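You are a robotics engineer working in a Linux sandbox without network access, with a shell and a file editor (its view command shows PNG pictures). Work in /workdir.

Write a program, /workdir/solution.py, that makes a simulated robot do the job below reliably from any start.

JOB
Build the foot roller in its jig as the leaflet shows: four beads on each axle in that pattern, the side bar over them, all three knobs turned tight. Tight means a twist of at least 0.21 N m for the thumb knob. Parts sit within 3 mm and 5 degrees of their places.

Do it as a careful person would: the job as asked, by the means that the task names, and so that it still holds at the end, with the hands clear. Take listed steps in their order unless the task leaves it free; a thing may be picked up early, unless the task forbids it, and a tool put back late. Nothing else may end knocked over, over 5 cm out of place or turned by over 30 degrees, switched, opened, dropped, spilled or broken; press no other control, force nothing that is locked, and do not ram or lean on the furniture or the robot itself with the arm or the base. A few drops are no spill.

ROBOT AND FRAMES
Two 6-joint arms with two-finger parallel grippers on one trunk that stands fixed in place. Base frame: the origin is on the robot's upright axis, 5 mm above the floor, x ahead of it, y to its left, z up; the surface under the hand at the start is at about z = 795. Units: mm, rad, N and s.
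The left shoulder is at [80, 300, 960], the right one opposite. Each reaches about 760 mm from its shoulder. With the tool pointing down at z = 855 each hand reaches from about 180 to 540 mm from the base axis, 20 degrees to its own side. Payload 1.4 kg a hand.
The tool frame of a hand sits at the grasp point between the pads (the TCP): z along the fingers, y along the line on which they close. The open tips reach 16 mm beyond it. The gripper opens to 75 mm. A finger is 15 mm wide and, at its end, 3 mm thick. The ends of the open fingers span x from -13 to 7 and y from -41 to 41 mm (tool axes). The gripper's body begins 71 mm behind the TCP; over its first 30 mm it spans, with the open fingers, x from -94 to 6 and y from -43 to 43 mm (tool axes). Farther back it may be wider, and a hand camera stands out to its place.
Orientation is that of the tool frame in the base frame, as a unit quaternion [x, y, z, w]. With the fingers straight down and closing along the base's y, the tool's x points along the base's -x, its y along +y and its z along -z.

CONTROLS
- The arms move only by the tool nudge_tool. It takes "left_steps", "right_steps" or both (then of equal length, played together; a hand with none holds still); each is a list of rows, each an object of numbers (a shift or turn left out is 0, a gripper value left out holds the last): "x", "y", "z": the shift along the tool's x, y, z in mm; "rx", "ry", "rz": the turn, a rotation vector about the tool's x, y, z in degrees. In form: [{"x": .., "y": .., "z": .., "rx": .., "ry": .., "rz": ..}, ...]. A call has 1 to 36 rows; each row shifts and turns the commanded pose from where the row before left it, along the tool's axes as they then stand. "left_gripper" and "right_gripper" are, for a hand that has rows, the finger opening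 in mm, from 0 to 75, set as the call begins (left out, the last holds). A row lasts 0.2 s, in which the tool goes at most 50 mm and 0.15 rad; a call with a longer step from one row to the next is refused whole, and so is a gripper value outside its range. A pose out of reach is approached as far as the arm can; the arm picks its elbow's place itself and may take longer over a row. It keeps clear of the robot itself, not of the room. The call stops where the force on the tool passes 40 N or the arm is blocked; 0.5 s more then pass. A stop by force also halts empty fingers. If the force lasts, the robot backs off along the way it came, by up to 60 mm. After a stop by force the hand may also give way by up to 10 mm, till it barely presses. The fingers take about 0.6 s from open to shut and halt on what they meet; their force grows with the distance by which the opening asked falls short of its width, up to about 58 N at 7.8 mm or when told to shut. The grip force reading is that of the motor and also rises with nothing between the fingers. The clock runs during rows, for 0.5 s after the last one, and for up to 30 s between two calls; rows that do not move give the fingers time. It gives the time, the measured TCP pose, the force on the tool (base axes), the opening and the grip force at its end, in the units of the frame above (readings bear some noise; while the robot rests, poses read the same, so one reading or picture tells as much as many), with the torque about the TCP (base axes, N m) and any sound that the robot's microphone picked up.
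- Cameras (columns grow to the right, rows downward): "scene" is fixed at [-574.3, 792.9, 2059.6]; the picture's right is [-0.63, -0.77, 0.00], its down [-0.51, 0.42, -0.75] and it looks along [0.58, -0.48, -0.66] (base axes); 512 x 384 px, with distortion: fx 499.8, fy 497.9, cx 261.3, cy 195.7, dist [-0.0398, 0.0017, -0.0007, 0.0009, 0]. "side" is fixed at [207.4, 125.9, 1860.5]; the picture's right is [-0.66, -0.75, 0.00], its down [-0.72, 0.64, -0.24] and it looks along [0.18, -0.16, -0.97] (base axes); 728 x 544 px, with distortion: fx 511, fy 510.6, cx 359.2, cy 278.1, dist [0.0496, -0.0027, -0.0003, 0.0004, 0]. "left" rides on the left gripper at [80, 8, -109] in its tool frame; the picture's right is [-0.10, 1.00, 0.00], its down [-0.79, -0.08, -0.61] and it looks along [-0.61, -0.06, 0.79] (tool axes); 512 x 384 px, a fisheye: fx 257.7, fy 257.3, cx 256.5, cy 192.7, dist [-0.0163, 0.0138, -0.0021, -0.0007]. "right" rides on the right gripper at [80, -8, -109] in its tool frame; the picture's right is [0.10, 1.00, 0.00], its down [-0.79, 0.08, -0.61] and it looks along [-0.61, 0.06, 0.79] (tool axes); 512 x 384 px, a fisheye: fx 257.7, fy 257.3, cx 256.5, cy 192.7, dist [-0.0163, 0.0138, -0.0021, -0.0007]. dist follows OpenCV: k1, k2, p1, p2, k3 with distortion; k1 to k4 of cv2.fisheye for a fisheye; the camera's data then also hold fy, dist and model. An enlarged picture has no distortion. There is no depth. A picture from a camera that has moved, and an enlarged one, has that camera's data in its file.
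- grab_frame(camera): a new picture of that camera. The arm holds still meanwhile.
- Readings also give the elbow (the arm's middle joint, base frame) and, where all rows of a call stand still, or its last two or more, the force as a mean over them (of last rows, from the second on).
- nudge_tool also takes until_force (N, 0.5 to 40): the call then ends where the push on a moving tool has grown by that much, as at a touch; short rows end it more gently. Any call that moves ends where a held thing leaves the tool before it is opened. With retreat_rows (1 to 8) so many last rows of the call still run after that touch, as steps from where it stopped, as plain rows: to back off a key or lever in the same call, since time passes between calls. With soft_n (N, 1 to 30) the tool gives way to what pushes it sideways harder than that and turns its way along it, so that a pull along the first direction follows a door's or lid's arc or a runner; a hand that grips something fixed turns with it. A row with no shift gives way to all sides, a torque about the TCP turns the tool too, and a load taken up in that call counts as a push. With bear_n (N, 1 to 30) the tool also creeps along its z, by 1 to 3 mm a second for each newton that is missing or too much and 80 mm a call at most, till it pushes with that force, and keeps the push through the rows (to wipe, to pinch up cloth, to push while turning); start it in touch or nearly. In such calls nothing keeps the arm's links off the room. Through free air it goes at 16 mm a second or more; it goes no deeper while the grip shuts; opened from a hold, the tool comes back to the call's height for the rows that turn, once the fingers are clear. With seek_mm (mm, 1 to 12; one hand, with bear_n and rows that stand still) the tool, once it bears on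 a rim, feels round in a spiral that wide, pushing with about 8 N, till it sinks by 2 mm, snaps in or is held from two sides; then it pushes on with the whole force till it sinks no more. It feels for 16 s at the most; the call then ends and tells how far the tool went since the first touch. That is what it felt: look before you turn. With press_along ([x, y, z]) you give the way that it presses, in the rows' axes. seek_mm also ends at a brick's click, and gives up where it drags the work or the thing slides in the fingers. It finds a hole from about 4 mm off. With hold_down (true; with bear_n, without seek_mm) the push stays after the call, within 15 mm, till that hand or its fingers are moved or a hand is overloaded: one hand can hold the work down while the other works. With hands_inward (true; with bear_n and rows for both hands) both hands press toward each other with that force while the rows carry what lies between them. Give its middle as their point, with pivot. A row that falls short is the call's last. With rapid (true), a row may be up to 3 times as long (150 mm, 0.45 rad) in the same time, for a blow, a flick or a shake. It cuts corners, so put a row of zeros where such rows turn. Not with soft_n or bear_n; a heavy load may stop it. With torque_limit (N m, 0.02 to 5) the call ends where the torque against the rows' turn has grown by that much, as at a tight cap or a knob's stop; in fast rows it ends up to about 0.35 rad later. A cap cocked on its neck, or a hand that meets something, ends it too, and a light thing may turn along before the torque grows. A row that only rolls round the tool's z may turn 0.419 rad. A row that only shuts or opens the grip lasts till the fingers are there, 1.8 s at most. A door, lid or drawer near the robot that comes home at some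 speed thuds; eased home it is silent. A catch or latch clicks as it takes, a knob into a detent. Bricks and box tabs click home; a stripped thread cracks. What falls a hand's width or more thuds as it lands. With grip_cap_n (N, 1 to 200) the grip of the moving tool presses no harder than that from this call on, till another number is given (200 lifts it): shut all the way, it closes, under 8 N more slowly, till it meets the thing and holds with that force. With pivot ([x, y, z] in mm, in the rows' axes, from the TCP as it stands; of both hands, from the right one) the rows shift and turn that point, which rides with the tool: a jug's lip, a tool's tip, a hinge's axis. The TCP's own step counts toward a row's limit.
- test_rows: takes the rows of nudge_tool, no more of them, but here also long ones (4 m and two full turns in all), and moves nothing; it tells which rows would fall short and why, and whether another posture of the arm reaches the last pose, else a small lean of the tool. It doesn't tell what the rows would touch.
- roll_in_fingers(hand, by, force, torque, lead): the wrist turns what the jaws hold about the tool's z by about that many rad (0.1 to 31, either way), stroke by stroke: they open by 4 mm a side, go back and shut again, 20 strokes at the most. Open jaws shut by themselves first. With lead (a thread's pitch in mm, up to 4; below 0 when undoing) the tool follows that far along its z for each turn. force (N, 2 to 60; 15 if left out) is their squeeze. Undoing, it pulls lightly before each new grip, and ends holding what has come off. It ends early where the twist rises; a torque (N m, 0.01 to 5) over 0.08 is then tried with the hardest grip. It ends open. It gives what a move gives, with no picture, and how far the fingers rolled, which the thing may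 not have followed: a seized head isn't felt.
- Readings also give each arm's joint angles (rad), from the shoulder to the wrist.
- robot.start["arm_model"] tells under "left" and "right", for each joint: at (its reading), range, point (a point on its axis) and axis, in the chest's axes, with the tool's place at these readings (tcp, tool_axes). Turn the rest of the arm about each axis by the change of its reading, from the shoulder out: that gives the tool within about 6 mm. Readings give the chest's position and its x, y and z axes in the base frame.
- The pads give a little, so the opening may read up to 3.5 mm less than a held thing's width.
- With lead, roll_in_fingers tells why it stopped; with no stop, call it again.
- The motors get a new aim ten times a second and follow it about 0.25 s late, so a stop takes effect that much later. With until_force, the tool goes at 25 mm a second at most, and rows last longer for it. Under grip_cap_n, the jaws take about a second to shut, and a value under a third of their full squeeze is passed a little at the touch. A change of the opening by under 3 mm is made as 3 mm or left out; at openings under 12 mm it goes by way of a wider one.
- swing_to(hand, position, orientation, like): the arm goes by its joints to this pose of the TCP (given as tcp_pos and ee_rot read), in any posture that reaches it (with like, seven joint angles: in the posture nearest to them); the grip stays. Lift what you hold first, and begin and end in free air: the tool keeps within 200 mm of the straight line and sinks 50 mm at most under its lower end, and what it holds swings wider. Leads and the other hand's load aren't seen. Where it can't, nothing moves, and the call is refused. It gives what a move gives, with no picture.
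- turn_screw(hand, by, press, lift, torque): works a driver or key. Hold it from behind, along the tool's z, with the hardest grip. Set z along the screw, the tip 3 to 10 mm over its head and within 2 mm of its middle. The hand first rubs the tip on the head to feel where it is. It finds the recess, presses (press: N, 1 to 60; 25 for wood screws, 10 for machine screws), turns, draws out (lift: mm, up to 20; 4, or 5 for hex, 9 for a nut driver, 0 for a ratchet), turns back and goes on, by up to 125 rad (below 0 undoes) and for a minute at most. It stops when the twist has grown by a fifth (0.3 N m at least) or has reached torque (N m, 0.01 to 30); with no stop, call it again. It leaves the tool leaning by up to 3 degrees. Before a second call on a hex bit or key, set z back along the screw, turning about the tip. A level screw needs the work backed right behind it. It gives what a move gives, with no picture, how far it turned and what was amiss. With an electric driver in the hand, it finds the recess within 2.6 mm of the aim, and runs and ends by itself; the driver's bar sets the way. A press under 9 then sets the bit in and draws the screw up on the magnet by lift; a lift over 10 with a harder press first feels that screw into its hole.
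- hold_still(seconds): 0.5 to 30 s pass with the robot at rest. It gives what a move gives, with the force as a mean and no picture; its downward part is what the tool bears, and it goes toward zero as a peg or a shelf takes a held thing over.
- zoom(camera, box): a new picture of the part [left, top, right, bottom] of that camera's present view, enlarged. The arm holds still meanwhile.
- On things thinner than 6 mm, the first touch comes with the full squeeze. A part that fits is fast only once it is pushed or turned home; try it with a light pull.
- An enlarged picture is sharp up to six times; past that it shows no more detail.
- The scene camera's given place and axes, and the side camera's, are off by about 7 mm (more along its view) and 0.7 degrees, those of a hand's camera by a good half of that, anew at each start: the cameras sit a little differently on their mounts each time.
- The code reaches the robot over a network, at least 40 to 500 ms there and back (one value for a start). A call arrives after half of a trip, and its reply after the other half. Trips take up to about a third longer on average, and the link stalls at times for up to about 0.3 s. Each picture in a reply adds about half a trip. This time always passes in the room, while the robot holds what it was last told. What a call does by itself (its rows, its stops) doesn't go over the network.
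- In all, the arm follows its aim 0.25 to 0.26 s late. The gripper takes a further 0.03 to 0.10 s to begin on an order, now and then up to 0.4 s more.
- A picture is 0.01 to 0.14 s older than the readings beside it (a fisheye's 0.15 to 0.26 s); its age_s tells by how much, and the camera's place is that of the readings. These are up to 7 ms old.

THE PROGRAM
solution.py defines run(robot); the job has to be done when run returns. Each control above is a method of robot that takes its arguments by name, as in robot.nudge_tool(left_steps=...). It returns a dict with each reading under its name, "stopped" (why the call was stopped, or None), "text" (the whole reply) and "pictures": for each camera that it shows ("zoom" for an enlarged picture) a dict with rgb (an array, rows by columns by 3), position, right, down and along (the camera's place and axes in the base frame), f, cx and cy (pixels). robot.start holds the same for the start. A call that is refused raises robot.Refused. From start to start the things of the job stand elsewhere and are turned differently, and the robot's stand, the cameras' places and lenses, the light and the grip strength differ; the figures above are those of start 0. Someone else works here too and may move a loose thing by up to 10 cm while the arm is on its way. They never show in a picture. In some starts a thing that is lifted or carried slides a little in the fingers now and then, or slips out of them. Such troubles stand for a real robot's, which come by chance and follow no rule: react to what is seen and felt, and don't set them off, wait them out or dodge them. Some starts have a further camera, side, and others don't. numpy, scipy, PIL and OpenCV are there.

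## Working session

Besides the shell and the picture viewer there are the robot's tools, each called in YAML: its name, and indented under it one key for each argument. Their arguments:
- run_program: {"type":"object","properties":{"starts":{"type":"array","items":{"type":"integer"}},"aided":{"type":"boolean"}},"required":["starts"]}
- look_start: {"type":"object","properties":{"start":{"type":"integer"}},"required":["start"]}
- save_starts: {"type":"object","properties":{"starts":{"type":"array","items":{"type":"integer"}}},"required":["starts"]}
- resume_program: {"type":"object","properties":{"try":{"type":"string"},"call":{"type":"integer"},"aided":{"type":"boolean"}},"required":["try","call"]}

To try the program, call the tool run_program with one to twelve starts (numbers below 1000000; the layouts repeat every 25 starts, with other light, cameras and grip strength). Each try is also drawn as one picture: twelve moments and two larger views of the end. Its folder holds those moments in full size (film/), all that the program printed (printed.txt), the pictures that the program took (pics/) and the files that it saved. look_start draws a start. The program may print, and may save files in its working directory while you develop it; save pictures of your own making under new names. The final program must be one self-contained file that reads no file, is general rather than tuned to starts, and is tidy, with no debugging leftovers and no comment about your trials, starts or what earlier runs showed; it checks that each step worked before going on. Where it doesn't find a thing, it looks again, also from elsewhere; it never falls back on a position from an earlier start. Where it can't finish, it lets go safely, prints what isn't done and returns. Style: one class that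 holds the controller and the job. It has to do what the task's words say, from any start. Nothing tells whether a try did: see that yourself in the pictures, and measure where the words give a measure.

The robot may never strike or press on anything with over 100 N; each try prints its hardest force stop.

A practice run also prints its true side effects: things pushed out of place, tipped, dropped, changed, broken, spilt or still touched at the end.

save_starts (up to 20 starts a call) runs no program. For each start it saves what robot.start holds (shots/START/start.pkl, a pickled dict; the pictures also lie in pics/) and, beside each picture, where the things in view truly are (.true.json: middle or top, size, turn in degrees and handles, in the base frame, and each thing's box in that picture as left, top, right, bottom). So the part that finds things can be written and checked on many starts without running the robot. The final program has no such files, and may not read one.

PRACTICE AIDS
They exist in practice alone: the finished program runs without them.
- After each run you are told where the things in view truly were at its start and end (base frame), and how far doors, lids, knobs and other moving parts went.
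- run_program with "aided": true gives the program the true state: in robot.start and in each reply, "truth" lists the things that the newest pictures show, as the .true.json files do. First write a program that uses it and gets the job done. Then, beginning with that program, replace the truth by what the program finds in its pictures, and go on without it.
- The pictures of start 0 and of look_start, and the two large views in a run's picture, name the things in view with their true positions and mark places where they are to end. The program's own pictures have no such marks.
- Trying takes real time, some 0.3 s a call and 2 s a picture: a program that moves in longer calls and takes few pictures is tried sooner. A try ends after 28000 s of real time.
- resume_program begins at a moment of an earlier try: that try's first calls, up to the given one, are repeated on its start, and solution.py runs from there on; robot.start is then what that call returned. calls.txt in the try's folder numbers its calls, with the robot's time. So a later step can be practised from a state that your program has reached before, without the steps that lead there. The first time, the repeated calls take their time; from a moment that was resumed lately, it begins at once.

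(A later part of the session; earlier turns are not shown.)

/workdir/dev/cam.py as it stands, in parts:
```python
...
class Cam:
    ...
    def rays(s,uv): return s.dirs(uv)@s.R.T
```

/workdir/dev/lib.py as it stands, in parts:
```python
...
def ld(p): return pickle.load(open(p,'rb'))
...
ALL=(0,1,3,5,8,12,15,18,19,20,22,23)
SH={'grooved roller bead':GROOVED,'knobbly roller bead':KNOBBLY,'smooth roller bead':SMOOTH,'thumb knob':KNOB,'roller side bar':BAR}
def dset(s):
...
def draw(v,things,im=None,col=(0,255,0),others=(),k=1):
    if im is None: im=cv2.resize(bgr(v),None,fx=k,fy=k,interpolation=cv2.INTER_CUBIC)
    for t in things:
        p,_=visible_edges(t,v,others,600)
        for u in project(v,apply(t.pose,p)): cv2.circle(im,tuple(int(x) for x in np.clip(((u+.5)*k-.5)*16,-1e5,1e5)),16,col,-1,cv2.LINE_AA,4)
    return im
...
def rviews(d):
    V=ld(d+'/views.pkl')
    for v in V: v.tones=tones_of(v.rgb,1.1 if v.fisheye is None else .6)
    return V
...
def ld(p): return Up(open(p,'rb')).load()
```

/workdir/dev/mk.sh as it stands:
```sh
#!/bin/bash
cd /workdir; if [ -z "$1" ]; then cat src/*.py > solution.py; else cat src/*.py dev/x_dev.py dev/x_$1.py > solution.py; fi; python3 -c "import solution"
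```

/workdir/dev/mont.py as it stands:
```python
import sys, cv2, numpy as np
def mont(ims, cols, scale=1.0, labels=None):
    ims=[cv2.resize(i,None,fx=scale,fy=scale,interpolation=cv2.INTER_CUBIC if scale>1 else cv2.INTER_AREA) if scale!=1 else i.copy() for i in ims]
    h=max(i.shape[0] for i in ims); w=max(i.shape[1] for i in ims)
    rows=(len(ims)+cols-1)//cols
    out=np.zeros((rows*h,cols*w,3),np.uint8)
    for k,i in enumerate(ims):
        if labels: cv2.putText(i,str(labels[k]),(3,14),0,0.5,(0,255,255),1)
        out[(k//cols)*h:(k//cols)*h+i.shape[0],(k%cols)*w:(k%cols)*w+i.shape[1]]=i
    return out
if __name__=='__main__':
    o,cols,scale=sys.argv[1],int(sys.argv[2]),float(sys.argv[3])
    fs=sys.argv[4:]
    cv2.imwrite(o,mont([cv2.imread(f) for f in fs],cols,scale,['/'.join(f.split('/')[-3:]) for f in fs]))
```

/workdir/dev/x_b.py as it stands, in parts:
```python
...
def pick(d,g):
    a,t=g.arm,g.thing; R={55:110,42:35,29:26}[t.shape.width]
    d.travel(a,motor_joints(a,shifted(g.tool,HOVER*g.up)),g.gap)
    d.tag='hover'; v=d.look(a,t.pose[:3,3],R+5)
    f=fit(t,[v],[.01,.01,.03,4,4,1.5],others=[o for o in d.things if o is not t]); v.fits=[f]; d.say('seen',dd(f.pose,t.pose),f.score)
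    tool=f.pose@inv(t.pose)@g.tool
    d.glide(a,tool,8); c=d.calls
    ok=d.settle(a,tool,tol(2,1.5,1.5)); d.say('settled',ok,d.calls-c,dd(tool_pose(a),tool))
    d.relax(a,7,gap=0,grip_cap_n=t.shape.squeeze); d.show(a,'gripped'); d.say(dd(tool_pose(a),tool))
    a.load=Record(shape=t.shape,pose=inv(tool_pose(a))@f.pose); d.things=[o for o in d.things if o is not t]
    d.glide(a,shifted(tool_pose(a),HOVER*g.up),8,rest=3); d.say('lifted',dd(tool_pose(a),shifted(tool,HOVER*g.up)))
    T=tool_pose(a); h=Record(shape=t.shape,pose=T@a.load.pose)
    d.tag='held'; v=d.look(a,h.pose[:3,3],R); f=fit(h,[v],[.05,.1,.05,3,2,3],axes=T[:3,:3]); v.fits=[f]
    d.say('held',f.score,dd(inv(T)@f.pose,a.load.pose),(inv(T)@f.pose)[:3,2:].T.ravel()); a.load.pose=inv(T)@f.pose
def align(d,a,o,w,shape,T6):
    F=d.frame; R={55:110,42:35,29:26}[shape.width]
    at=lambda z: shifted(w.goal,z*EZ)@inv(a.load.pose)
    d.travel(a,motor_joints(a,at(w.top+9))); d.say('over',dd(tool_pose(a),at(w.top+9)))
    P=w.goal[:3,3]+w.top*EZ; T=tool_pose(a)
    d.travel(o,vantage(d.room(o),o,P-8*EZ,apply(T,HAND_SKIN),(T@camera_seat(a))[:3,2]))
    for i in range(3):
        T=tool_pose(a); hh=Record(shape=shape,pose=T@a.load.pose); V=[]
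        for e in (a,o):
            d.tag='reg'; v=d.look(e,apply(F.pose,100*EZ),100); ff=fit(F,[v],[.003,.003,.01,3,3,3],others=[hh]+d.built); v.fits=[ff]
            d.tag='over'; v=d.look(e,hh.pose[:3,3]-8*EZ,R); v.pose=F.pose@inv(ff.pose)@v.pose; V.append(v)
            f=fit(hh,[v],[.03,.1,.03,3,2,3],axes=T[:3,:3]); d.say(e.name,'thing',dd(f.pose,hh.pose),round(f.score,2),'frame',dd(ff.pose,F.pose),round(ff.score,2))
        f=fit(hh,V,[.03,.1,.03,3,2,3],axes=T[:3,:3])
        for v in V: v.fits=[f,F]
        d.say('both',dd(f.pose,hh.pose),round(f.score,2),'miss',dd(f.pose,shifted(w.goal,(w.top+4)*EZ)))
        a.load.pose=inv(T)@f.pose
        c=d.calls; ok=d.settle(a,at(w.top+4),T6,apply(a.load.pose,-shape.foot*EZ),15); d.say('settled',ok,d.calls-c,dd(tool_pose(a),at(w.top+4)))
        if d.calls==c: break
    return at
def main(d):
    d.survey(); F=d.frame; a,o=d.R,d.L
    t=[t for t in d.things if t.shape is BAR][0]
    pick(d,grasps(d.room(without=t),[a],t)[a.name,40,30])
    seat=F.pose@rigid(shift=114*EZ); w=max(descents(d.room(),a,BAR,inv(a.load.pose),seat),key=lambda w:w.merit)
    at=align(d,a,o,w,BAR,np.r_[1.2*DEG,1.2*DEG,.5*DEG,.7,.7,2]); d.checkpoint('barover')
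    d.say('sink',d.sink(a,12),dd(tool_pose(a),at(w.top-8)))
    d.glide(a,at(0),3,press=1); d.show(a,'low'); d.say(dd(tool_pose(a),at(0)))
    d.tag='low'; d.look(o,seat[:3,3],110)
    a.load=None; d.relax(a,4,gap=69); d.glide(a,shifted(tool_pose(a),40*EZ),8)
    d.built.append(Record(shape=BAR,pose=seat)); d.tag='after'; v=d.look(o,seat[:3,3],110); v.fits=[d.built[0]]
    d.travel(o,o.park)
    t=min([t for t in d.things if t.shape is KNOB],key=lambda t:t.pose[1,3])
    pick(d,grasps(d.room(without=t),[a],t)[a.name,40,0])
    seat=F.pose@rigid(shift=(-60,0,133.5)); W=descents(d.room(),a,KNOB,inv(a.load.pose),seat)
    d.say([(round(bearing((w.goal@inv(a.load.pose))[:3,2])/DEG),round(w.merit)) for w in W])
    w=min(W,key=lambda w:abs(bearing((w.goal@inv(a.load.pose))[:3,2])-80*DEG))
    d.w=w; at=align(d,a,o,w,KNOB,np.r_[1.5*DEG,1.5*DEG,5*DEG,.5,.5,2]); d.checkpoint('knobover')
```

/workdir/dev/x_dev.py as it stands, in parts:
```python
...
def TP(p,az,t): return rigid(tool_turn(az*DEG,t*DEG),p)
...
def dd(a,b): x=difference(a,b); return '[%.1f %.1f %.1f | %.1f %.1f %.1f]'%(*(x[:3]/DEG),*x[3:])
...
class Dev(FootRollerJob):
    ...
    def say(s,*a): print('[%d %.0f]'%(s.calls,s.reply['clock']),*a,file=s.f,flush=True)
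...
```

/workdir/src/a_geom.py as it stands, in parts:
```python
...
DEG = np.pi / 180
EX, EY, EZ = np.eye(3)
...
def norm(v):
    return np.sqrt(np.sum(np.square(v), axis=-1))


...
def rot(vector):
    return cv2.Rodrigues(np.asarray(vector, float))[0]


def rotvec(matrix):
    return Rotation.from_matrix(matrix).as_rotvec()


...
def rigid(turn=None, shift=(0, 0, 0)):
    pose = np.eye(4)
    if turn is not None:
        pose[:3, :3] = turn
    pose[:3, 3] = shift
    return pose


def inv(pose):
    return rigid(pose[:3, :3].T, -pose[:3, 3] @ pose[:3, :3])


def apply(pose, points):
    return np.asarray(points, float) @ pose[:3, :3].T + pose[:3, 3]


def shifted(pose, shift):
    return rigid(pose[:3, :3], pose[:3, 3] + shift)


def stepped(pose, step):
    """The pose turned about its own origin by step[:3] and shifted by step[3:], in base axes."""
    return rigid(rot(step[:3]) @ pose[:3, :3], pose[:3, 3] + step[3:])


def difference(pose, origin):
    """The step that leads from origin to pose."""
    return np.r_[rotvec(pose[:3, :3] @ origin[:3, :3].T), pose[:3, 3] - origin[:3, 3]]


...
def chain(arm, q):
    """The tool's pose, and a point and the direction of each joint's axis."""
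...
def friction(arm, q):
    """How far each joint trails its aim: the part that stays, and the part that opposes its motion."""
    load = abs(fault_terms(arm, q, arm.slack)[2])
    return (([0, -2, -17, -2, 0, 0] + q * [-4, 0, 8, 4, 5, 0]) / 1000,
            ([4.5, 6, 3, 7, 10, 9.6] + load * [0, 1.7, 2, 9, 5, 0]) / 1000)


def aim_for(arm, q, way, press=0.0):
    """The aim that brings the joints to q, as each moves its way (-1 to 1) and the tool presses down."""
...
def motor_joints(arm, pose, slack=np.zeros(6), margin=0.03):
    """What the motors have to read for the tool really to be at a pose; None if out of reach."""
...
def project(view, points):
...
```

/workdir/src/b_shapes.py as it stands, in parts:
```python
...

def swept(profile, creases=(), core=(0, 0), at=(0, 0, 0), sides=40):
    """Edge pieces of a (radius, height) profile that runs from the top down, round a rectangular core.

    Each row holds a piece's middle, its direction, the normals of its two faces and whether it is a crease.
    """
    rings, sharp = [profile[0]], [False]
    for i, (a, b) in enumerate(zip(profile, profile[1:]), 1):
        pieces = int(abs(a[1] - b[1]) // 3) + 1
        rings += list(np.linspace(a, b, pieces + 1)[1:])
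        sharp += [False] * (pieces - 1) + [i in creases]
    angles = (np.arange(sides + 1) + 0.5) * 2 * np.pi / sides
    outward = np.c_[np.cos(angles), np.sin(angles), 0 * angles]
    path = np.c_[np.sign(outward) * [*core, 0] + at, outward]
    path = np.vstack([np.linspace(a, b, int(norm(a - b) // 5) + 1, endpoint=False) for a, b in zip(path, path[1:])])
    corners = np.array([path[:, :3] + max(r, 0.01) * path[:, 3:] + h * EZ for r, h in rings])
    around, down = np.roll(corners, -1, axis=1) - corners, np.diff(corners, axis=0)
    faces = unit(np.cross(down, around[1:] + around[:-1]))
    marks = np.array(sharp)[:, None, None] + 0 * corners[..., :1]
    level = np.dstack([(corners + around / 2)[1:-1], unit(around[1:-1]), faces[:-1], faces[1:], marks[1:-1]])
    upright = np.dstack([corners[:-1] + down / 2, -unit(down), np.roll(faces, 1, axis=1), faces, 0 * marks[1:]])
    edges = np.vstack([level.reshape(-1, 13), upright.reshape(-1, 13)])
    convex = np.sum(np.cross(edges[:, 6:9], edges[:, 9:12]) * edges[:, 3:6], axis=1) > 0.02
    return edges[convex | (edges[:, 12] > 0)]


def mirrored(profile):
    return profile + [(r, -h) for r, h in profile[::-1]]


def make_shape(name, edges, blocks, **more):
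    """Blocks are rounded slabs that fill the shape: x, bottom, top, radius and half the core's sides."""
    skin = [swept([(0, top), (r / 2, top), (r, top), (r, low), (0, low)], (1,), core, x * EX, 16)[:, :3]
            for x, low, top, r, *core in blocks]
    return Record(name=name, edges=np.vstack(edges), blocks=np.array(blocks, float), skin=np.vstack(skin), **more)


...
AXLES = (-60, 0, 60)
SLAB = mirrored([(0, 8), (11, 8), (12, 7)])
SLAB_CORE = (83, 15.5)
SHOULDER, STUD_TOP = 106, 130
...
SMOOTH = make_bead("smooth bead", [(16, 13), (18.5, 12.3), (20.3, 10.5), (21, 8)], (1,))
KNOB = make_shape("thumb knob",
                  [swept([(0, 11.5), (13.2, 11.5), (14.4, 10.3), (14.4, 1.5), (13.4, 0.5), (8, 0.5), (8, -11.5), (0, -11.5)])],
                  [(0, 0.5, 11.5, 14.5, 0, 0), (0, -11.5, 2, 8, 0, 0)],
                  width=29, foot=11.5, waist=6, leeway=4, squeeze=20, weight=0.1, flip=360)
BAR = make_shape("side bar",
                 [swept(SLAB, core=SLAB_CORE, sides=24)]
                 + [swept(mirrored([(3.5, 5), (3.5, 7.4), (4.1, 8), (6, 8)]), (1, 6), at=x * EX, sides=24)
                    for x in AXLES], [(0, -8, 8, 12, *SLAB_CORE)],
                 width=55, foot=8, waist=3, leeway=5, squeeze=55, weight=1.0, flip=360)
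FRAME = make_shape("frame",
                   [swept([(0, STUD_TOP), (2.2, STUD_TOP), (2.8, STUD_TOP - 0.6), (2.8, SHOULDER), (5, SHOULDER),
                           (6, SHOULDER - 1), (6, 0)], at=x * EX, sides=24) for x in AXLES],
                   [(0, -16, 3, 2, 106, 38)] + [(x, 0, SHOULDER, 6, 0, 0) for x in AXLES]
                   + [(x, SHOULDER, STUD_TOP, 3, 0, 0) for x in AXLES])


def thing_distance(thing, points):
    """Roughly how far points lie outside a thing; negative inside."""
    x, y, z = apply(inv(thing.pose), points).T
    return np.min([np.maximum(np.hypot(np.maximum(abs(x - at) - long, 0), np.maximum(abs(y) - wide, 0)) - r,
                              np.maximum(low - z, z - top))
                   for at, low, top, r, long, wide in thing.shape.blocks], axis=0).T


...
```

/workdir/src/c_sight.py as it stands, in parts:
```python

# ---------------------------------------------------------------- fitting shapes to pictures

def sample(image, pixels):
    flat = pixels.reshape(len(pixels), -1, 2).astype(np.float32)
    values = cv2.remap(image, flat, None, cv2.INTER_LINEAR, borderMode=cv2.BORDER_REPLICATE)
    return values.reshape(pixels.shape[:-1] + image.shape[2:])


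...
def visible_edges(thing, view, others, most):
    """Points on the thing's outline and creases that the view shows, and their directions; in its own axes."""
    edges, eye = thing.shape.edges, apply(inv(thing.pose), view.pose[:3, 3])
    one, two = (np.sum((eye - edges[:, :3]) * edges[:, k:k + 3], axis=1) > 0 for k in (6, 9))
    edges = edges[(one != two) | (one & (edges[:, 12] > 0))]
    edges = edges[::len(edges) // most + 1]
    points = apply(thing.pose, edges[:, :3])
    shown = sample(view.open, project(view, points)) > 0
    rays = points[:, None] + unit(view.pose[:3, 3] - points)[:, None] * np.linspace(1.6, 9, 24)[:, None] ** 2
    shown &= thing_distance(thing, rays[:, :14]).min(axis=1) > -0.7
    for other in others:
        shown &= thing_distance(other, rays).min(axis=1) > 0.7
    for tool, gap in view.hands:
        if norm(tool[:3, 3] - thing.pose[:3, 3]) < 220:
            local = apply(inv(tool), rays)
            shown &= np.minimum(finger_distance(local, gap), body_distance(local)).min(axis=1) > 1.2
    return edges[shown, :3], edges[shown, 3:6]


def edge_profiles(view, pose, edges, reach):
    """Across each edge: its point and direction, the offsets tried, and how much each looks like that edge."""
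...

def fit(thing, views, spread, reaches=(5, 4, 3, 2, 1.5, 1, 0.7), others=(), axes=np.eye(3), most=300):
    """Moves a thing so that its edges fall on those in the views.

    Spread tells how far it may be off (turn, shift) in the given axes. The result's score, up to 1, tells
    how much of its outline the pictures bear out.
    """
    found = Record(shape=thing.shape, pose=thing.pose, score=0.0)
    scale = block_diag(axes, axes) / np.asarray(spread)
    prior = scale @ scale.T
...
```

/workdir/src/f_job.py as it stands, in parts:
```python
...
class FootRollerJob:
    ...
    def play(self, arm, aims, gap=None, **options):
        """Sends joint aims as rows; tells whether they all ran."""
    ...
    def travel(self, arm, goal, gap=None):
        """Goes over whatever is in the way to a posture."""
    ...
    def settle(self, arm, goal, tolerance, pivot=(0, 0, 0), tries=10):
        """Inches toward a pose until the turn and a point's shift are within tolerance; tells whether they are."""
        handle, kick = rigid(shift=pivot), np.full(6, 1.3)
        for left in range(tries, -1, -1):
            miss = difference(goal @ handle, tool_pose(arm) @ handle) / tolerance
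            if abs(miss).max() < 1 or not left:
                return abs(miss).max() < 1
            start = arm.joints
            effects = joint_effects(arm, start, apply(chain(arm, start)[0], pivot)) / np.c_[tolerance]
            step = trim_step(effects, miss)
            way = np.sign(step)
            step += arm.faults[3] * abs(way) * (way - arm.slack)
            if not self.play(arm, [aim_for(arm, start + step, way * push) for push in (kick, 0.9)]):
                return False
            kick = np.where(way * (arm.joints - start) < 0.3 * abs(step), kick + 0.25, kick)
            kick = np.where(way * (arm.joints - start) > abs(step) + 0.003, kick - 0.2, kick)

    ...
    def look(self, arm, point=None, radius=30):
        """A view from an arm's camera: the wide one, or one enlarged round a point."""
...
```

View /workdir/v/a.png

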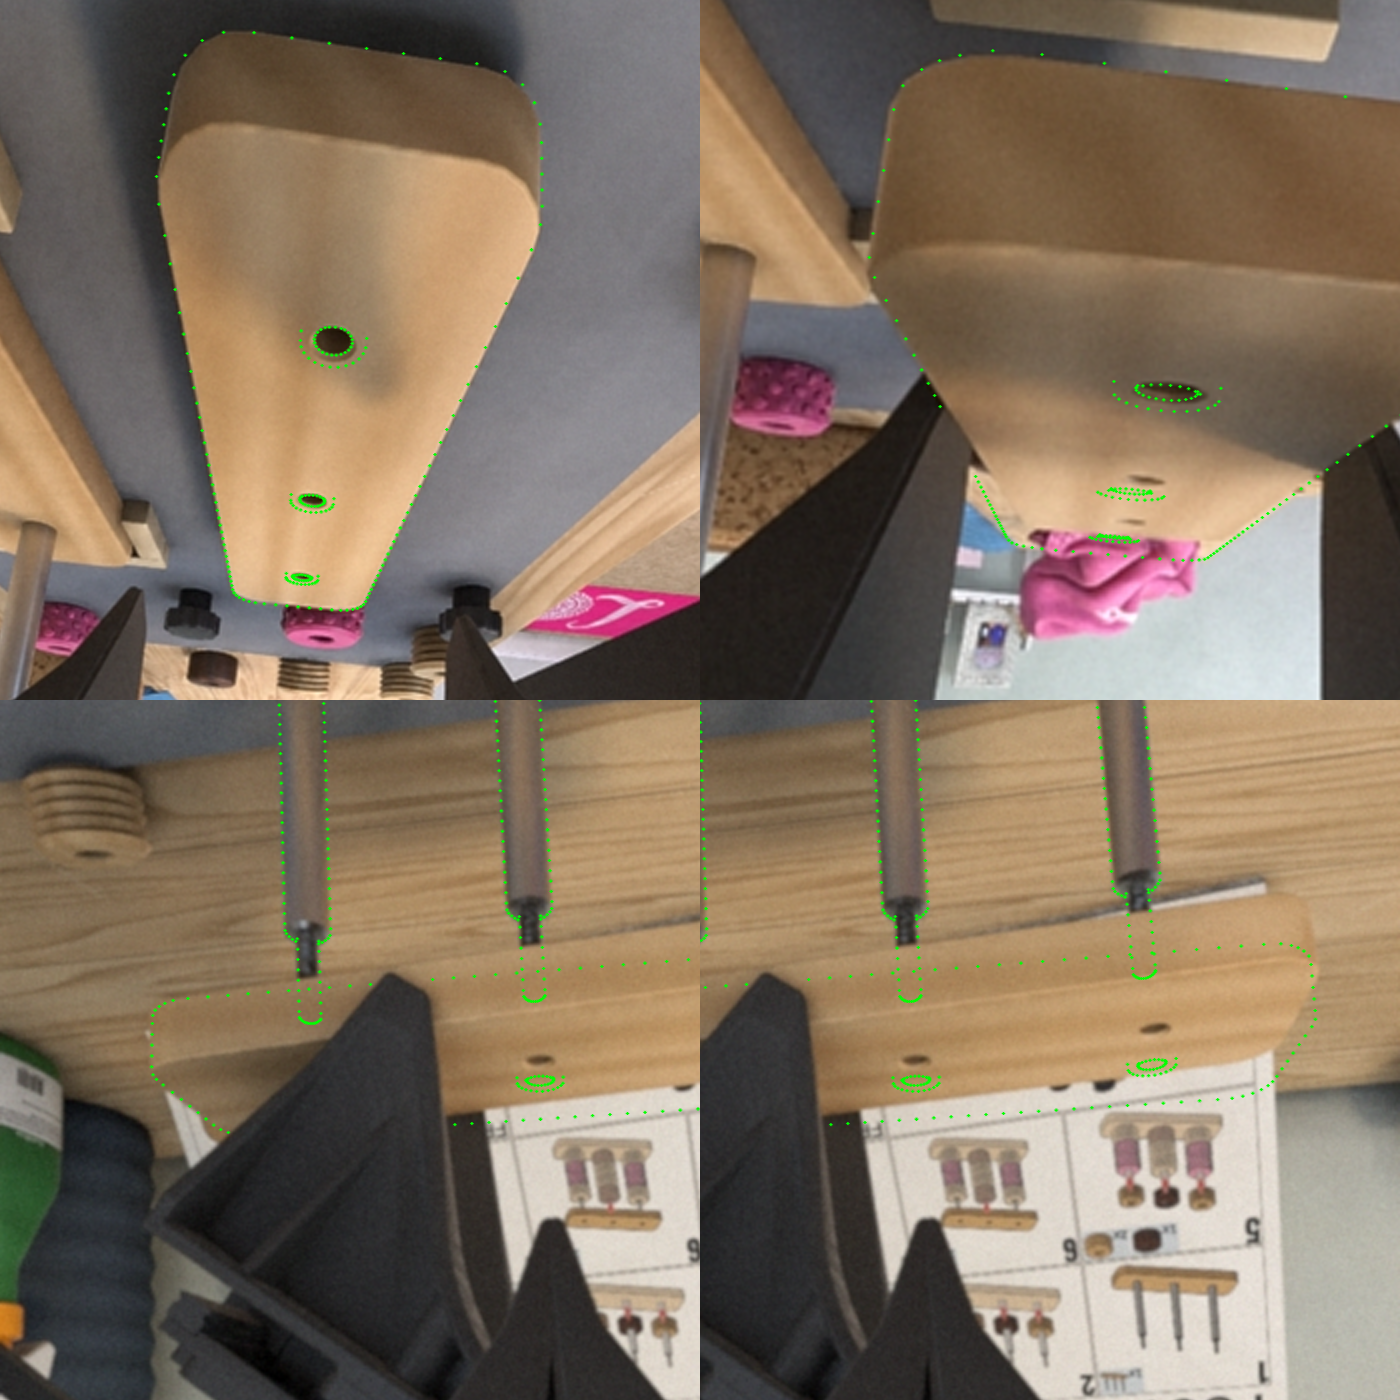

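```bash
cd /workdir && python3 - <<'E'
p='src/b_shapes.py'; s=open(p).read()
s=s.replace("at=(0, 0, 0), sides=40):","at=(0, 0, 0), sides=40, grain=3):").replace("int(abs(a[1] - b[1]) // 3) + 1","int(abs(a[1] - b[1]) // grain) + 1")
open(p,'w').write(s)
E
cat > dev/t15.py <<'E'
from lib import *
def mkbar(P): 
    L,W,H,R,c,h,hc=P['L'],P['W'],P['H'],P['R'],P['c'],P['h'],P['hc']
    return make_shape('b',[swept(mirrored([(0,H),(R,H)]),(1,2),core=(L-R,W-R),sides=24)]+[swept([(h,H-3),(h,H-hc),(h+hc,H)],(1,),at=x*EX,sides=24) for x in AXLES],BAR.blocks)
def mkknob(P):
    return make_shape('k',[swept([(0,P['t']),(P['R']-P['c'],P['t']),(P['R'],P['t']-P['c']),(P['R'],P['u']),(P['r'],P['u']),(P['r'],P['b']),(0,P['b'])],grain=1)],KNOB.blocks)
def mkframe(P):
    return make_shape('f',[swept([(0,P['T']),(P['s']-P['sc'],P['T']),(P['s'],P['T']-P['sc']),(P['s'],P['S']),(P['r']-P['c'],P['S']),(P['r'],P['S']-P['c']),(P['r'],P['S']-8)],at=x*EX,sides=24,grain=1) for x in AXLES]+[swept([(P['r'],P['S']-8),(P['r'],0)],at=x*EX,sides=24) for x in AXLES]+[swept([(0,0),(10,0),(10,-1)],(1,),core=(85,17.5),sides=24)],FRAME.blocks[1:])
def tune(mk,P,steps,cases,spread):
    def sc(P):
        sh=mk(P); return np.mean([fit(Record(shape=sh,pose=p),[v],spread,(1.5,1,.7,.5),most=900).score for v,p in cases])
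    best=sc(P); print('start',best,len(cases))
    for it in range(3):
        for k,st in steps.items():
            for sg in (1,-1):
                while True:
                    Q={**P,k:P[k]+sg*st/(it+1)}
                    if k in('c','hc','sc') and Q[k]<.05: break
                    s=sc(Q)
                    if s>best: best,P=s,Q
                    else: break
        print(round(best,3),{k:round(v,2) for k,v in P.items()},flush=True)
B=[];K=[];Fr=[]
for s in ALL[:8]:
    arms,sp,th,V=dset(s)
    for v in V:
        if v.tag in('thumb knob','roller side bar'):
            t=min([t for t in th if t['name']==v.tag],key=lambda t:norm(project(v,t['c'])-256))
            if t['tilt']>2: continue
            f=fit(Record(shape=SH[v.tag],pose=rigid(rot(EZ*t['yaw']*DEG),t['c'])),[v],[.005,.005,.03,5,5,2],(8,6,5,4,3,2,1.5,1,.7))
            if f.score>.3: (K if 'knob' in v.tag else B).append((v,f.pose))
for v in rviews('/workdir/runs/014_start0'):
    if v.call==4: B.append((v,v.fits[0].pose))
    if v.call in(76,91): K.append((v,v.fits[0].pose))
if sys.argv[1]=='a':
    tune(mkbar,dict(L=95,W=27.5,H=8,R=10,c=0,h=3.5,hc=.6),dict(L=.3,W=.2,H=.2,R=1.5,h=.15,hc=.3),B[:10],[.01,.01,.03,2,2,2])
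    tune(mkknob,dict(t=11.5,R=14.4,c=1.2,u=.5,r=8,b=-11.5),dict(t=.3,R=.2,c=.4,u=.4,r=.15,b=.3),K[-14:],[.005,.005,.03,2,2,.5])
else:
  for r in ('010_start0','011_start1','011_start5','011_start8'):
    Fp=ld(f'/workdir/runs/{r}/found.pkl')[0]
    for v in rviews('/workdir/runs/'+r):
        if v.tag=='jigzoom': Fr.append((v,fit(Record(shape=FRAME,pose=Fp),[v],[.005,.005,.02,3,3,3]).pose))
  tune(mkframe,dict(T=130,s=2.8,sc=.6,S=106,r=6,c=1),dict(T=.4,s=.15,sc=.3,S=.4,r=.15,c=.4),Fr[:12],[.01,.01,.03,2,2,2])
E
cd dev; (OMP_NUM_THREADS=1 python3 t15.py a > /tmp/a.txt 2>&1 &) ; OMP_NUM_THREADS=1 python3 t15.py b; sleep 5; cat /tmp/a.txt
cat > t16.py <<'E'
from lib import *
arms,_,M=ld('/workdir/runs/014_start0/data.pkl'); a=arms[1]; a.load=Record(shape=BAR,pose=rigid(shift=(-22,0,26)))
for c,tag,m in M:
    if 15<=c<=48:
        aim,q,b,F,T,g=m[1]; print(c,np.round((aim-aim_for(a,b,0))*1000).astype(int),np.round((q-b)*1000,1))
print(friction(a,q))
E
python3 t16.py
```

```text
start 0.596606242154719 12
0.623 {'T': 130, 's': 2.8, 'sc': 0.9, 'S': 106, 'r': 5.85, 'c': 1}
0.623 {'T': 130, 's': 2.8, 'sc': 0.9, 'S': 106, 'r': 5.85, 'c': 1}
0.626 {'T': 130.13, 's': 2.75, 'sc': 1.0, 'S': 106, 'r': 5.85, 'c': 1}
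start 0.6343458625629524 1
0.765 {'L': 93.8, 'W': 27.5, 'H': 8.4, 'R': 11.5, 'c': 0, 'h': 3.05, 'hc': 0.6}
0.787 {'L': 94.1, 'W': 27.6, 'H': 8.2, 'R': 11.5, 'c': 0, 'h': 3.05, 'hc': 0.45}
0.8 {'L': 94.3, 'W': 27.67, 'H': 8.07, 'R': 12.0, 'c': 0, 'h': 3.05, 'hc': 0.25}
start 0.34669614766001394 14
0.406 {'t': 11.8, 'R': 14.4, 'c': 1.2, 'u': 1.3, 'r': 8.45, 'b': -10.9}
0.417 {'t': 11.8, 'R': 14.4, 'c': 1.2, 'u': 1.5, 'r': 8.6, 'b': -10.75}
0.42 {'t': 11.8, 'R': 14.4, 'c': 1.2, 'u': 1.37, 'r': 8.65, 'b': -10.65}
15 [  0   0   0   0  21 -14] [-0.7 -0.7 -2.9  3.4  3.3 -8.9]
16 [16  0  0  0 34 14] [ 6.1  0.  -0.4 -0.5  1.7  6.7]
17 [ 0  0  0  0 18  0] [-2.2  0.5 -1.2  0.7 -1.5 -1.1]
18 [13  0  0  0 37  0] [ 2.5  0.1 -0.2 -0.3  1.9  0.5]
19 [11  0  0  0 35  0] [-0.2 -0.5  1.2 -0.6 -0.  -0.1]
20 [ 0  0  0  0 18  0] [-1.4  0.1 -0.2 -0.1 -0.6 -0.2]
21 [ 0  0  0  0 19  0] [-0.8 -0.1  0.2 -0.2  0.5 -0.4]
22 [ 0  0  0  0 18  0] [-1.5  0.1 -0.   0.1 -0.2  0.4]
23 [ 0  0  0  0 18  0] [-0.2 -0.1 -1.1  1.   0.1  0.1]
24 [15  0  0  0 36  0] [ 4.5  0.4 -0.2 -0.1  2.  -0.4]
25 [ 0  0  0  0 18  0] [-1.3 -1.1  1.8 -1.  -1.4 -0.1]
26 [ 0  0  0  0 19  0] [-1.1  0.4 -0.1 -0.2 -0.4 -0.1]
27 [ 0  0  0  0 19  0] [-1.6  0.  -0.5  0.3 -0.4  0.2]
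28 [ 0  0  0  0 19  0] [ 0.3  0.1 -0.1  0.1  0.2 -0.2]
29 [ 0  0  0  0 19  0] [-1.1  0.2  0.1 -1.1  0.   0.5]
34 [16  0  0  0 40 12] [ 5.7  0.3 -1.7  1.2  4.   2.8]
35 [11  0  0  0 38  0] [ 0.3  0.1  0.  -0.   0.8 -0.3]
36 [11  0  0  0 37  0] [ 0.1  0.1 -0.1 -0.1 -0.   0. ]
37 [11  0  0  0 37  0] [-0.2  0.  -0.1 -0.4 -0.2  0.2]
38 [11  0  0  0 38  0] [ 0.1  0.1 -0.1 -0.1 -0.   0. ]
39 [11  0  0  0 38 12] [ 1.5  0.2 -1.8  0.3  2.5  1.6]
40 [11  0  0  0 39 12] [ 0.5 -0.2 -0.3 -0.2  1.4  2.4]
41 [11  0  0  0 38  0] [ 3.  -0.6 -2.7  0.6  7.4 -1.9]
42 [ 0 25  0  0 20 14] [-3.3  1.4  1.7 -1.3 -0.1  3.4]
43 [ 0  0  0  0 20  0] [-2.3 -1.2 -1.7  1.4 -0.  -1.4]
44 [ 0 26  0  0 18  0] [-0.   0.9  1.7 -1.2  0.2  0.6]
45 [ 0  0  0  0 18  0] [ 0.7 -0.4 -4.6  1.8  4.9  0.3]
46 [ 0 26  0 15  0  0] [-0.7  2.2 -2.   2.  -1.5  0.1]
47 [ 0 25  0 14  0  0] [ 0.3  2.2 -2.   1.3 -1.3 -0.1]
48 [ 0  0  0 15 17  0] [-1.2 -0.  -3.3  2.9  0.2 -0.8]
(array([-0.  , -0.  , -0.01,  0.  , -0.  ,  0.  ]), array([0.  , 0.02, 0.01, 0.01, 0.01, 0.01]))
```

```bash
cd /workdir && python3 - <<'E'
p='src/b_shapes.py'; s=open(p).read()
a=s.index('SLAB = mirrored'); b=s.index('SLAB_CORE'); s=s[:a]+s[b:]
a=s.index('KNOB = make_shape'); b=s.index('def thing_distance')
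s=s[:a]+'''KNOB = make_shape("thumb knob",
                  [swept([(0, 11.5), (13.2, 11.5), (14.4, 10.3), (14.4, 1.2), (8.5, 1.2)]),
                   swept([(8.5, 1.2), (8.5, -11.2), (0, -11.2)], grain=0.7)],
                  [(0, 1, 11.5, 14.5, 0, 0), (0, -11.5, 2, 8.5, 0, 0)],
                  width=29, foot=11.5, waist=6, leeway=4, squeeze=20, weight=0.1, flip=360)
BAR = make_shape("side bar",
                 [swept(mirrored([(0, 8), (12, 8)]), (1, 2), SLAB_CORE, sides=24)]
                 + [swept([(3.8, -8), (3.3, -7.5), (3.3, 7.5), (3.8, 8)], (1, 2), at=x * EX, sides=24) for x in AXLES],
                 [(0, -8, 8, 12, *SLAB_CORE)], width=55, foot=8, waist=1, leeway=5, squeeze=55, weight=1.0, flip=360)
STUD = [(0, STUD_TOP), (1.9, STUD_TOP), (2.8, STUD_TOP - 0.9), (2.8, SHOULDER)]
FRAME = make_shape("frame",
                   [swept(STUD, at=x * EX, sides=24, grain=0.7) for x in AXLES]
                   + [swept([(2.8, SHOULDER), (5, SHOULDER), (5.9, SHOULDER - 1), (5.9, 0)], at=x * EX, sides=24)
                      for x in AXLES] + [swept([(0, 0), (12, 0), (12, -1)], (1,), SLAB_CORE, sides=24)],
                   [(0, -16, 0, 2, 106, 38)] + [(x, 0, SHOULDER, 6, 0, 0) for x in AXLES]
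                   + [(x, SHOULDER, STUD_TOP, 3, 0, 0) for x in AXLES])


'''+s[b:]
open(p,'w').write(s)

p='src/c_sight.py'; s=open(p).read()
s=s.replace("""    edges = edges[::len(edges) // most + 1]
    points = apply(thing.pose, edges[:, :3])
    shown = sample(view.open, project(view, points)) > 0
""","""    edges = edges[sample(view.open, project(view, apply(thing.pose, edges[:, :3]))) > 0]
    edges = edges[::len(edges) // most + 1]
    points = apply(thing.pose, edges[:, :3])
""").replace("    shown &= thing_distance(thing, rays[:, :14])","    shown = thing_distance(thing, rays[:, :14])")
s=s.replace("""    for other in others:
        shown &= thing_distance(other, rays).min(axis=1) > 0.7
""","""    for other in others:
        if other is not thing and norm(other.pose[:3, 3] - thing.pose[:3, 3]) < 200:
            shown &= thing_distance(other, rays).min(axis=1) > 0.7
""")
a=s.index('def fit(')
s=s[:a]+'''def edge_misses(view, pose, edges, reach):
    """For each edge point: itself, the way across, how far off the picture's edge is, the tolerance and the merit."""
    points, across, offsets, change, likeness = edge_profiles(view, pose, edges, reach)
    before, here, after = change[:, :-2], change[:, 1:-1], change[:, 2:]
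    merit = np.maximum(likeness[:, 1:-1], 0) * (here >= before) * (here > after)
    rank = merit * np.sqrt(here) * np.exp(-1.5 * (offsets[1:-1] / offsets[-1]) ** 2)
    best = np.arange(len(points)), rank.argmax(axis=1)
    fraction = 0.5 * (after - before)[best] / np.maximum((2 * here - before - after)[best], 1e-6)
    misses = offsets[best[1] + 1] + np.clip(fraction, -1, 1) * (offsets[1] - offsets[0])
    return points, across, misses, np.full(len(points), 0.3 * offsets[-1]), merit[best]


def fit(thing, views, spread, reaches=(5, 4, 3, 2, 1.5, 1, 0.7), others=(), axes=np.eye(3), most=300, anchors=()):
    """Moves a thing so that its edges fall on those in the views.

    Spread tells how far it may be off (turn, shift) in the given axes. Anchors are things whose places
    count as known, so that they show how far each view is off. The result's score, up to 1, tells how much
    of its outline the pictures bear out.
    """
    found = Record(shape=thing.shape, pose=thing.pose, score=0.0)
    scale = block_diag(axes, axes) / np.asarray(spread)
    prior = block_diag(scale @ scale.T, *[np.diag(VIEW_SPREAD ** -2)] * (len(views) if anchors else 0))
    state, middle = np.zeros(len(prior)), rigid(shift=thing.pose[:3, 3])
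    for k, reach in enumerate(reaches):
        if k % 2 == 0:
            outlines = [(i, each, visible_edges(each, view, [found, *others], most))
                        for i, view in enumerate(views) for each in (found, *anchors)]
        parts = []
        for i, each, edges in outlines:
            if len(edges[0]) < 5:
                continue
            columns = slice(6 * i + 6, 6 * i + 12)
            pose = stepped(middle, state[columns]) @ inv(middle) @ each.pose if anchors else each.pose
            points, across, *more = edge_misses(views[i], pose, edges, reach)
            rows = np.zeros((len(points), len(prior)))
            if anchors:
                rows[:, columns] = np.c_[np.cross(points - middle[:3, 3], across), across]
            if each is found:
                rows[:, :6] = np.c_[np.cross(points - pose[:3, 3], across), across]
            parts.append((rows, *more, np.full(len(points), each is found)))
        if not parts:
            return Record(shape=thing.shape, pose=thing.pose, score=0.0)
        rows, misses, widths, merits, own = map(np.concatenate, zip(*parts))
        step = np.zeros(len(prior))
        for slack in (3, 1.5, 1):
            agreement = merits / (1 + ((misses - rows @ step) / (slack * widths)) ** 2)
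            weighted = rows.T * 0.2 * agreement / widths ** 2
            step = np.linalg.solve(weighted @ rows + prior, weighted @ misses - prior @ state)
        found.pose, found.score = stepped(found.pose, step[:6]), agreement[own].sum() / (own.sum() + 10)
        state = np.r_[difference(found.pose, thing.pose), (state + step)[6:]]
        found.state = state
    return found
'''
s=s.replace('''# ---------------------------------------------------------------- fitting shapes to pictures
''','''# ---------------------------------------------------------------- fitting shapes to pictures

# How far a view's pose is usually off (turn, shift) once the arm is calibrated.
VIEW_SPREAD = np.array([0.003, 0.003, 0.003, 1.5, 1.5, 1.5])

''')
open(p,'w').write(s)
E
cat > dev/t14.py <<'E'
from lib import *
import time
V={v.call:v for v in rviews('/workdir/runs/014_start0')}
F=V[52].fits[1]; b=V[52].fits[0]; T=V[50].hands[1][0]; ims=[]
for a in (-.15,-.1,-.05,0,.05,.1,.15):
    p=stepped(b.pose,np.r_[a*T[:3,1],0,0,0]); t0=time.time()
    f=fit(Record(shape=BAR,pose=p),[V[50]],[.03,.1,.03,3,2,3],(9,7,5,4,3,2,1.5,1,.7),axes=T[:3,:3]); print(a,f.score,difference(f.pose,F.pose)/[DEG,DEG,DEG,1,1,1],time.time()-t0)
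    if a==-.15 or f.score>g.score: g=f
for vs in ((50,52),(50,51,52),(52,),(50,)):
    t0=time.time(); f=fit(g,[V[i] for i in vs],[.03,.1,.03,3,2,3],axes=T[:3,:3],anchors=[F]); print(f.score,difference(f.pose,F.pose)/[DEG,DEG,DEG,1,1,1],f.state[6:].reshape(-1,6)[:,3:].ravel(),time.time()-t0)
    if vs==(50,52):
        for k,i in enumerate(vs):
            m=rigid(shift=g.pose[:3,3]); C=stepped(m,f.state[6*k+6:6*k+12])@inv(m); tt=[Record(shape=t.shape,pose=C@t.pose) for t in (f,F)]
            ims.append(draw(V[i],tt,k=1.5,others=tt))
cv2.imwrite('/workdir/v/a.png',mont(ims,2,1))
E
OMP_NUM_THREADS=1 python3 dev/t14.py
```

```text
-0.15 0.19651656627022263 [  5.52   0.49  -1.16   2.55  -0.   146.94] 0.026856422424316406
-0.1 0.2206573226636619 [  4.8    0.2   -1.18   2.59   0.31 148.04] 0.02454233169555664
-0.05 0.5400332157633707 [ -1.03  -0.68   1.46  -0.98   0.67 141.81] 0.024727344512939453
0 0.5386146340164075 [ -1.03  -0.69   1.46  -0.99   0.66 141.81] 0.024277925491333008
0.05 0.5389949175366491 [ -1.05  -0.67   1.45  -0.97   0.65 141.8 ] 0.025243282318115234
0.1 0.5385760622777909 [ -1.05  -0.68   1.46  -0.98   0.64 141.81] 0.023679733276367188
0.15 0.5375305929918502 [ -1.06  -0.71   1.46  -0.98   0.64 141.81] 0.025082111358642578
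0.5057067699489052 [ -1.43  -0.14   1.56  -0.75   0.47 139.77] [-0.17 -0.08  2.04 -0.28  0.01  0.23] 0.06751465797424316
0.5040439979298655 [ -1.49  -0.03   1.58  -0.65   0.44 139.61] [-0.23 -0.07  2.2   1.6   2.48  0.39 -0.4  -0.01  0.41] 0.0987696647644043
0.4775335927622237 [ -1.62  -0.18   1.66  -0.5    0.6  139.5 ] [-0.39 -0.1   0.45] 0.03507089614868164
0.5405528761829194 [ -1.02  -0.89   1.54  -0.89   0.79 140.99] [-0.17 -0.1   0.82] 0.0368800163269043
```

View /workdir/v/a.png

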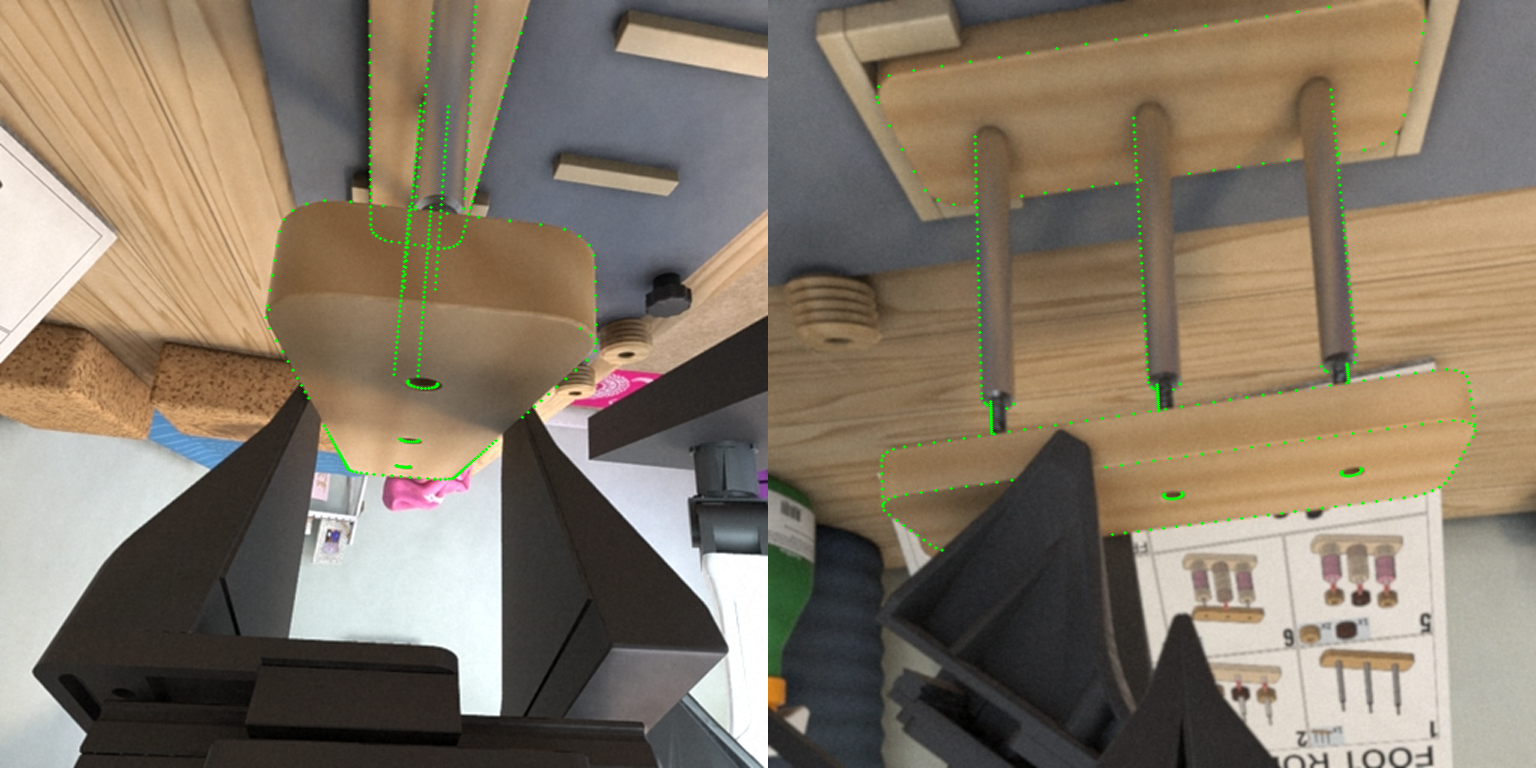

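```bash
cd /workdir && python3 - <<'E'
p='src/b_shapes.py'; s=open(p).read()
s=s.replace("    return Record(name=name, edges=np.vstack(edges), blocks=np.array(blocks, float), skin=np.vstack(skin), **more)",
"    return Record(name=name, edges=np.random.default_rng(0).permutation(np.vstack(edges)),\n                  blocks=np.array(blocks, float), skin=np.vstack(skin), **more)")
open(p,'w').write(s)
p='src/c_sight.py'; s=open(p).read()
s=s.replace("""    edges = edges[sample(view.open, project(view, apply(thing.pose, edges[:, :3]))) > 0]
    edges = edges[::len(edges) // most + 1]
""","""    edges = edges[sample(view.open, project(view, apply(thing.pose, edges[:, :3]))) > 0][:most]
""").replace("np.linspace(1.6, 9, 24)[:, None] ** 2","np.linspace(1.6, 11, 30)[:, None] ** 2")
open(p,'w').write(s)
p='src/f_job.py'; s=open(p).read()
s=s.replace("""            if not self.play(arm, [aim_for(arm, start + step, way * push) for push in (kick, 0.9)]):""",
"""            idle = 0.3 * arm.slack * (way == 0)
            if not self.play(arm, [aim_for(arm, start + step, way * push + idle) for push in (kick, 0.9)]):""")
open(p,'w').write(s)
p='dev/x_b.py'; s=open(p).read()
a=s.index("        for e in (a,o):"); b=s.index("        a.load.pose=inv(T)@f.pose\n        c=d.calls")
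s=s[:a]+'''        d.tag='over'; V=[d.look(e,hh.pose[:3,3]-10*EZ,R) for e in (a,o)]
        f=fit(hh,V,[.03,.1,.03,3,2,3],axes=T[:3,:3],anchors=[F],others=d.built); reg(V,hh,f,F)
        d.say('both',dd(f.pose,hh.pose),round(f.score,2),'miss',dd(f.pose,shifted(w.goal,(w.top+4)*EZ)),f.state[6:].reshape(-1,6)[:,3:].ravel())
'''+s[b:]
s=s.replace("def align(","""def reg(V,hh,f,F):
    for k,v in enumerate(V):
        m=rigid(shift=hh.pose[:3,3]); C=stepped(m,f.state[6*k+6:6*k+12])@inv(m); v.fits=[Record(shape=t.shape,pose=C@t.pose,score=t.score) for t in (f,F)]
def align(""").replace("[a.name,40,30]","[a.name,40,0]").replace("    d.travel(o,o.park)\n","    d.travel(a,a.park); a,o=o,a\n").replace("key=lambda t:t.pose[1,3])","key=lambda t:-t.pose[1,3])").replace("(-60,0,133.5)","(60,0,133.5)").replace("-80*DEG","-20*DEG").replace("for i in range(3):","for i in range(4):")
s=s.replace("a,o=d.R,d.L\n","a,o=d.R,d.L; probe(d,o)\n").replace("def main(d):",'''def rows_to(a,poses):
    last=a.command; rows=[]
    for c in poses:
        st,last=inv(last)@c,c; rows.append(dict(zip(("x","y","z","rx","ry","rz"),np.r_[st[:3,3],rotvec(st[:3,:3])/DEG].tolist())))
    return rows
def probe(d,a):
    rng=np.random.default_rng(1); n=0
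    while n<150:
        P=TP([rng.uniform(180,330),rng.uniform(-150,450),rng.choice([25,80,200])],rng.uniform(-110,60),rng.uniform(10,55)); q=motor_joints(a,P)
        if q is None: continue
        n+=1; r=d.robot.test_rows(left_steps=rows_to(a,[chain(a,q)[0]])); d.data.append((P,q,r['text']))
        if n==1: d.say(list(r))
def main(d):''')
open(p,'w').write(s)
E
dev/mk.sh b
```

```text
(no output)
```

run_program:
  starts: [0]
  aided: true

```text
start 0: the program ran to its end; ended at 141 s after 246 calls; force stops 0; side effects: fr knob1 is still touched; picture: runs/015_start0/film.png
truly, at the start (base frame, mm): grooved roller bead middle [558.0, -206.0, 814.0], turned -113.0 degrees; knobbly roller bead middle [506.0, 197.0, 817.0], turned -85.0 degrees; knobbly roller bead middle [333.0, -276.0, 817.0], turned -88.0 degrees; grooved roller bead middle [271.0, 151.0, 817.0], turned -112.0 degrees; smooth roller bead middle [421.0, 322.0, 808.0], turned -29.0 degrees; grooved roller bead middle [409.0, -342.0, 815.0], turned 134.0 degrees; grooved roller bead middle [269.0, 252.0, 817.0], turned -108.0 degrees; smooth roller bead middle [325.0, -347.0, 814.0], turned -60.0 degrees; grooved roller bead middle [305.0, -188.0, 817.0], turned -21.0 degrees; knobbly roller bead middle [536.0, -316.0, 817.0], turned 11.0 degrees; knobbly roller bead middle [350.0, 104.0, 817.0], turned 116.0 degrees; grooved roller bead middle [346.0, 280.0, 813.0], turned -62.0 degrees; roller side bar middle [368.0, -35.0, 820.0], turned -88.0 degrees; thumb knob middle [284.0, -105.0, 816.0], turned -1.0 degrees; thumb knob middle [418.0, 133.0, 816.0], turned -145.0 degrees; thumb knob middle [281.0, 80.0, 816.0], turned -168.0 degrees
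truly, at the end (base frame, mm): grooved roller bead middle [558.0, -206.0, 814.0], turned -113.0 degrees; knobbly roller bead middle [506.0, 197.0, 817.0], turned -85.0 degrees; knobbly roller bead middle [333.0, -276.0, 817.0], turned -88.0 degrees; grooved roller bead middle [271.0, 151.0, 817.0], turned -112.0 degrees; smooth roller bead middle [421.0, 322.0, 808.0], turned -29.0 degrees; grooved roller bead middle [409.0, -342.0, 815.0], turned 134.0 degrees; grooved roller bead middle [269.0, 252.0, 817.0], turned -108.0 degrees; smooth roller bead middle [325.0, -347.0, 814.0], turned -60.0 degrees; grooved roller bead middle [305.0, -188.0, 817.0], turned -21.0 degrees; knobbly roller bead middle [536.0, -316.0, 817.0], turned 11.0 degrees; knobbly roller bead middle [350.0, 104.0, 817.0], turned 116.0 degrees; grooved roller bead middle [346.0, 280.0, 813.0], turned -62.0 degrees; roller side bar middle [466.0, -33.0, 934.0], turned -88.0 degrees; thumb knob middle [284.0, -105.0, 816.0], turned -1.0 degrees; thumb knob middle [465.0, 28.0, 968.0], turned -87.0 degrees; thumb knob middle [281.0, 80.0, 816.0], turned -168.0 degrees
```

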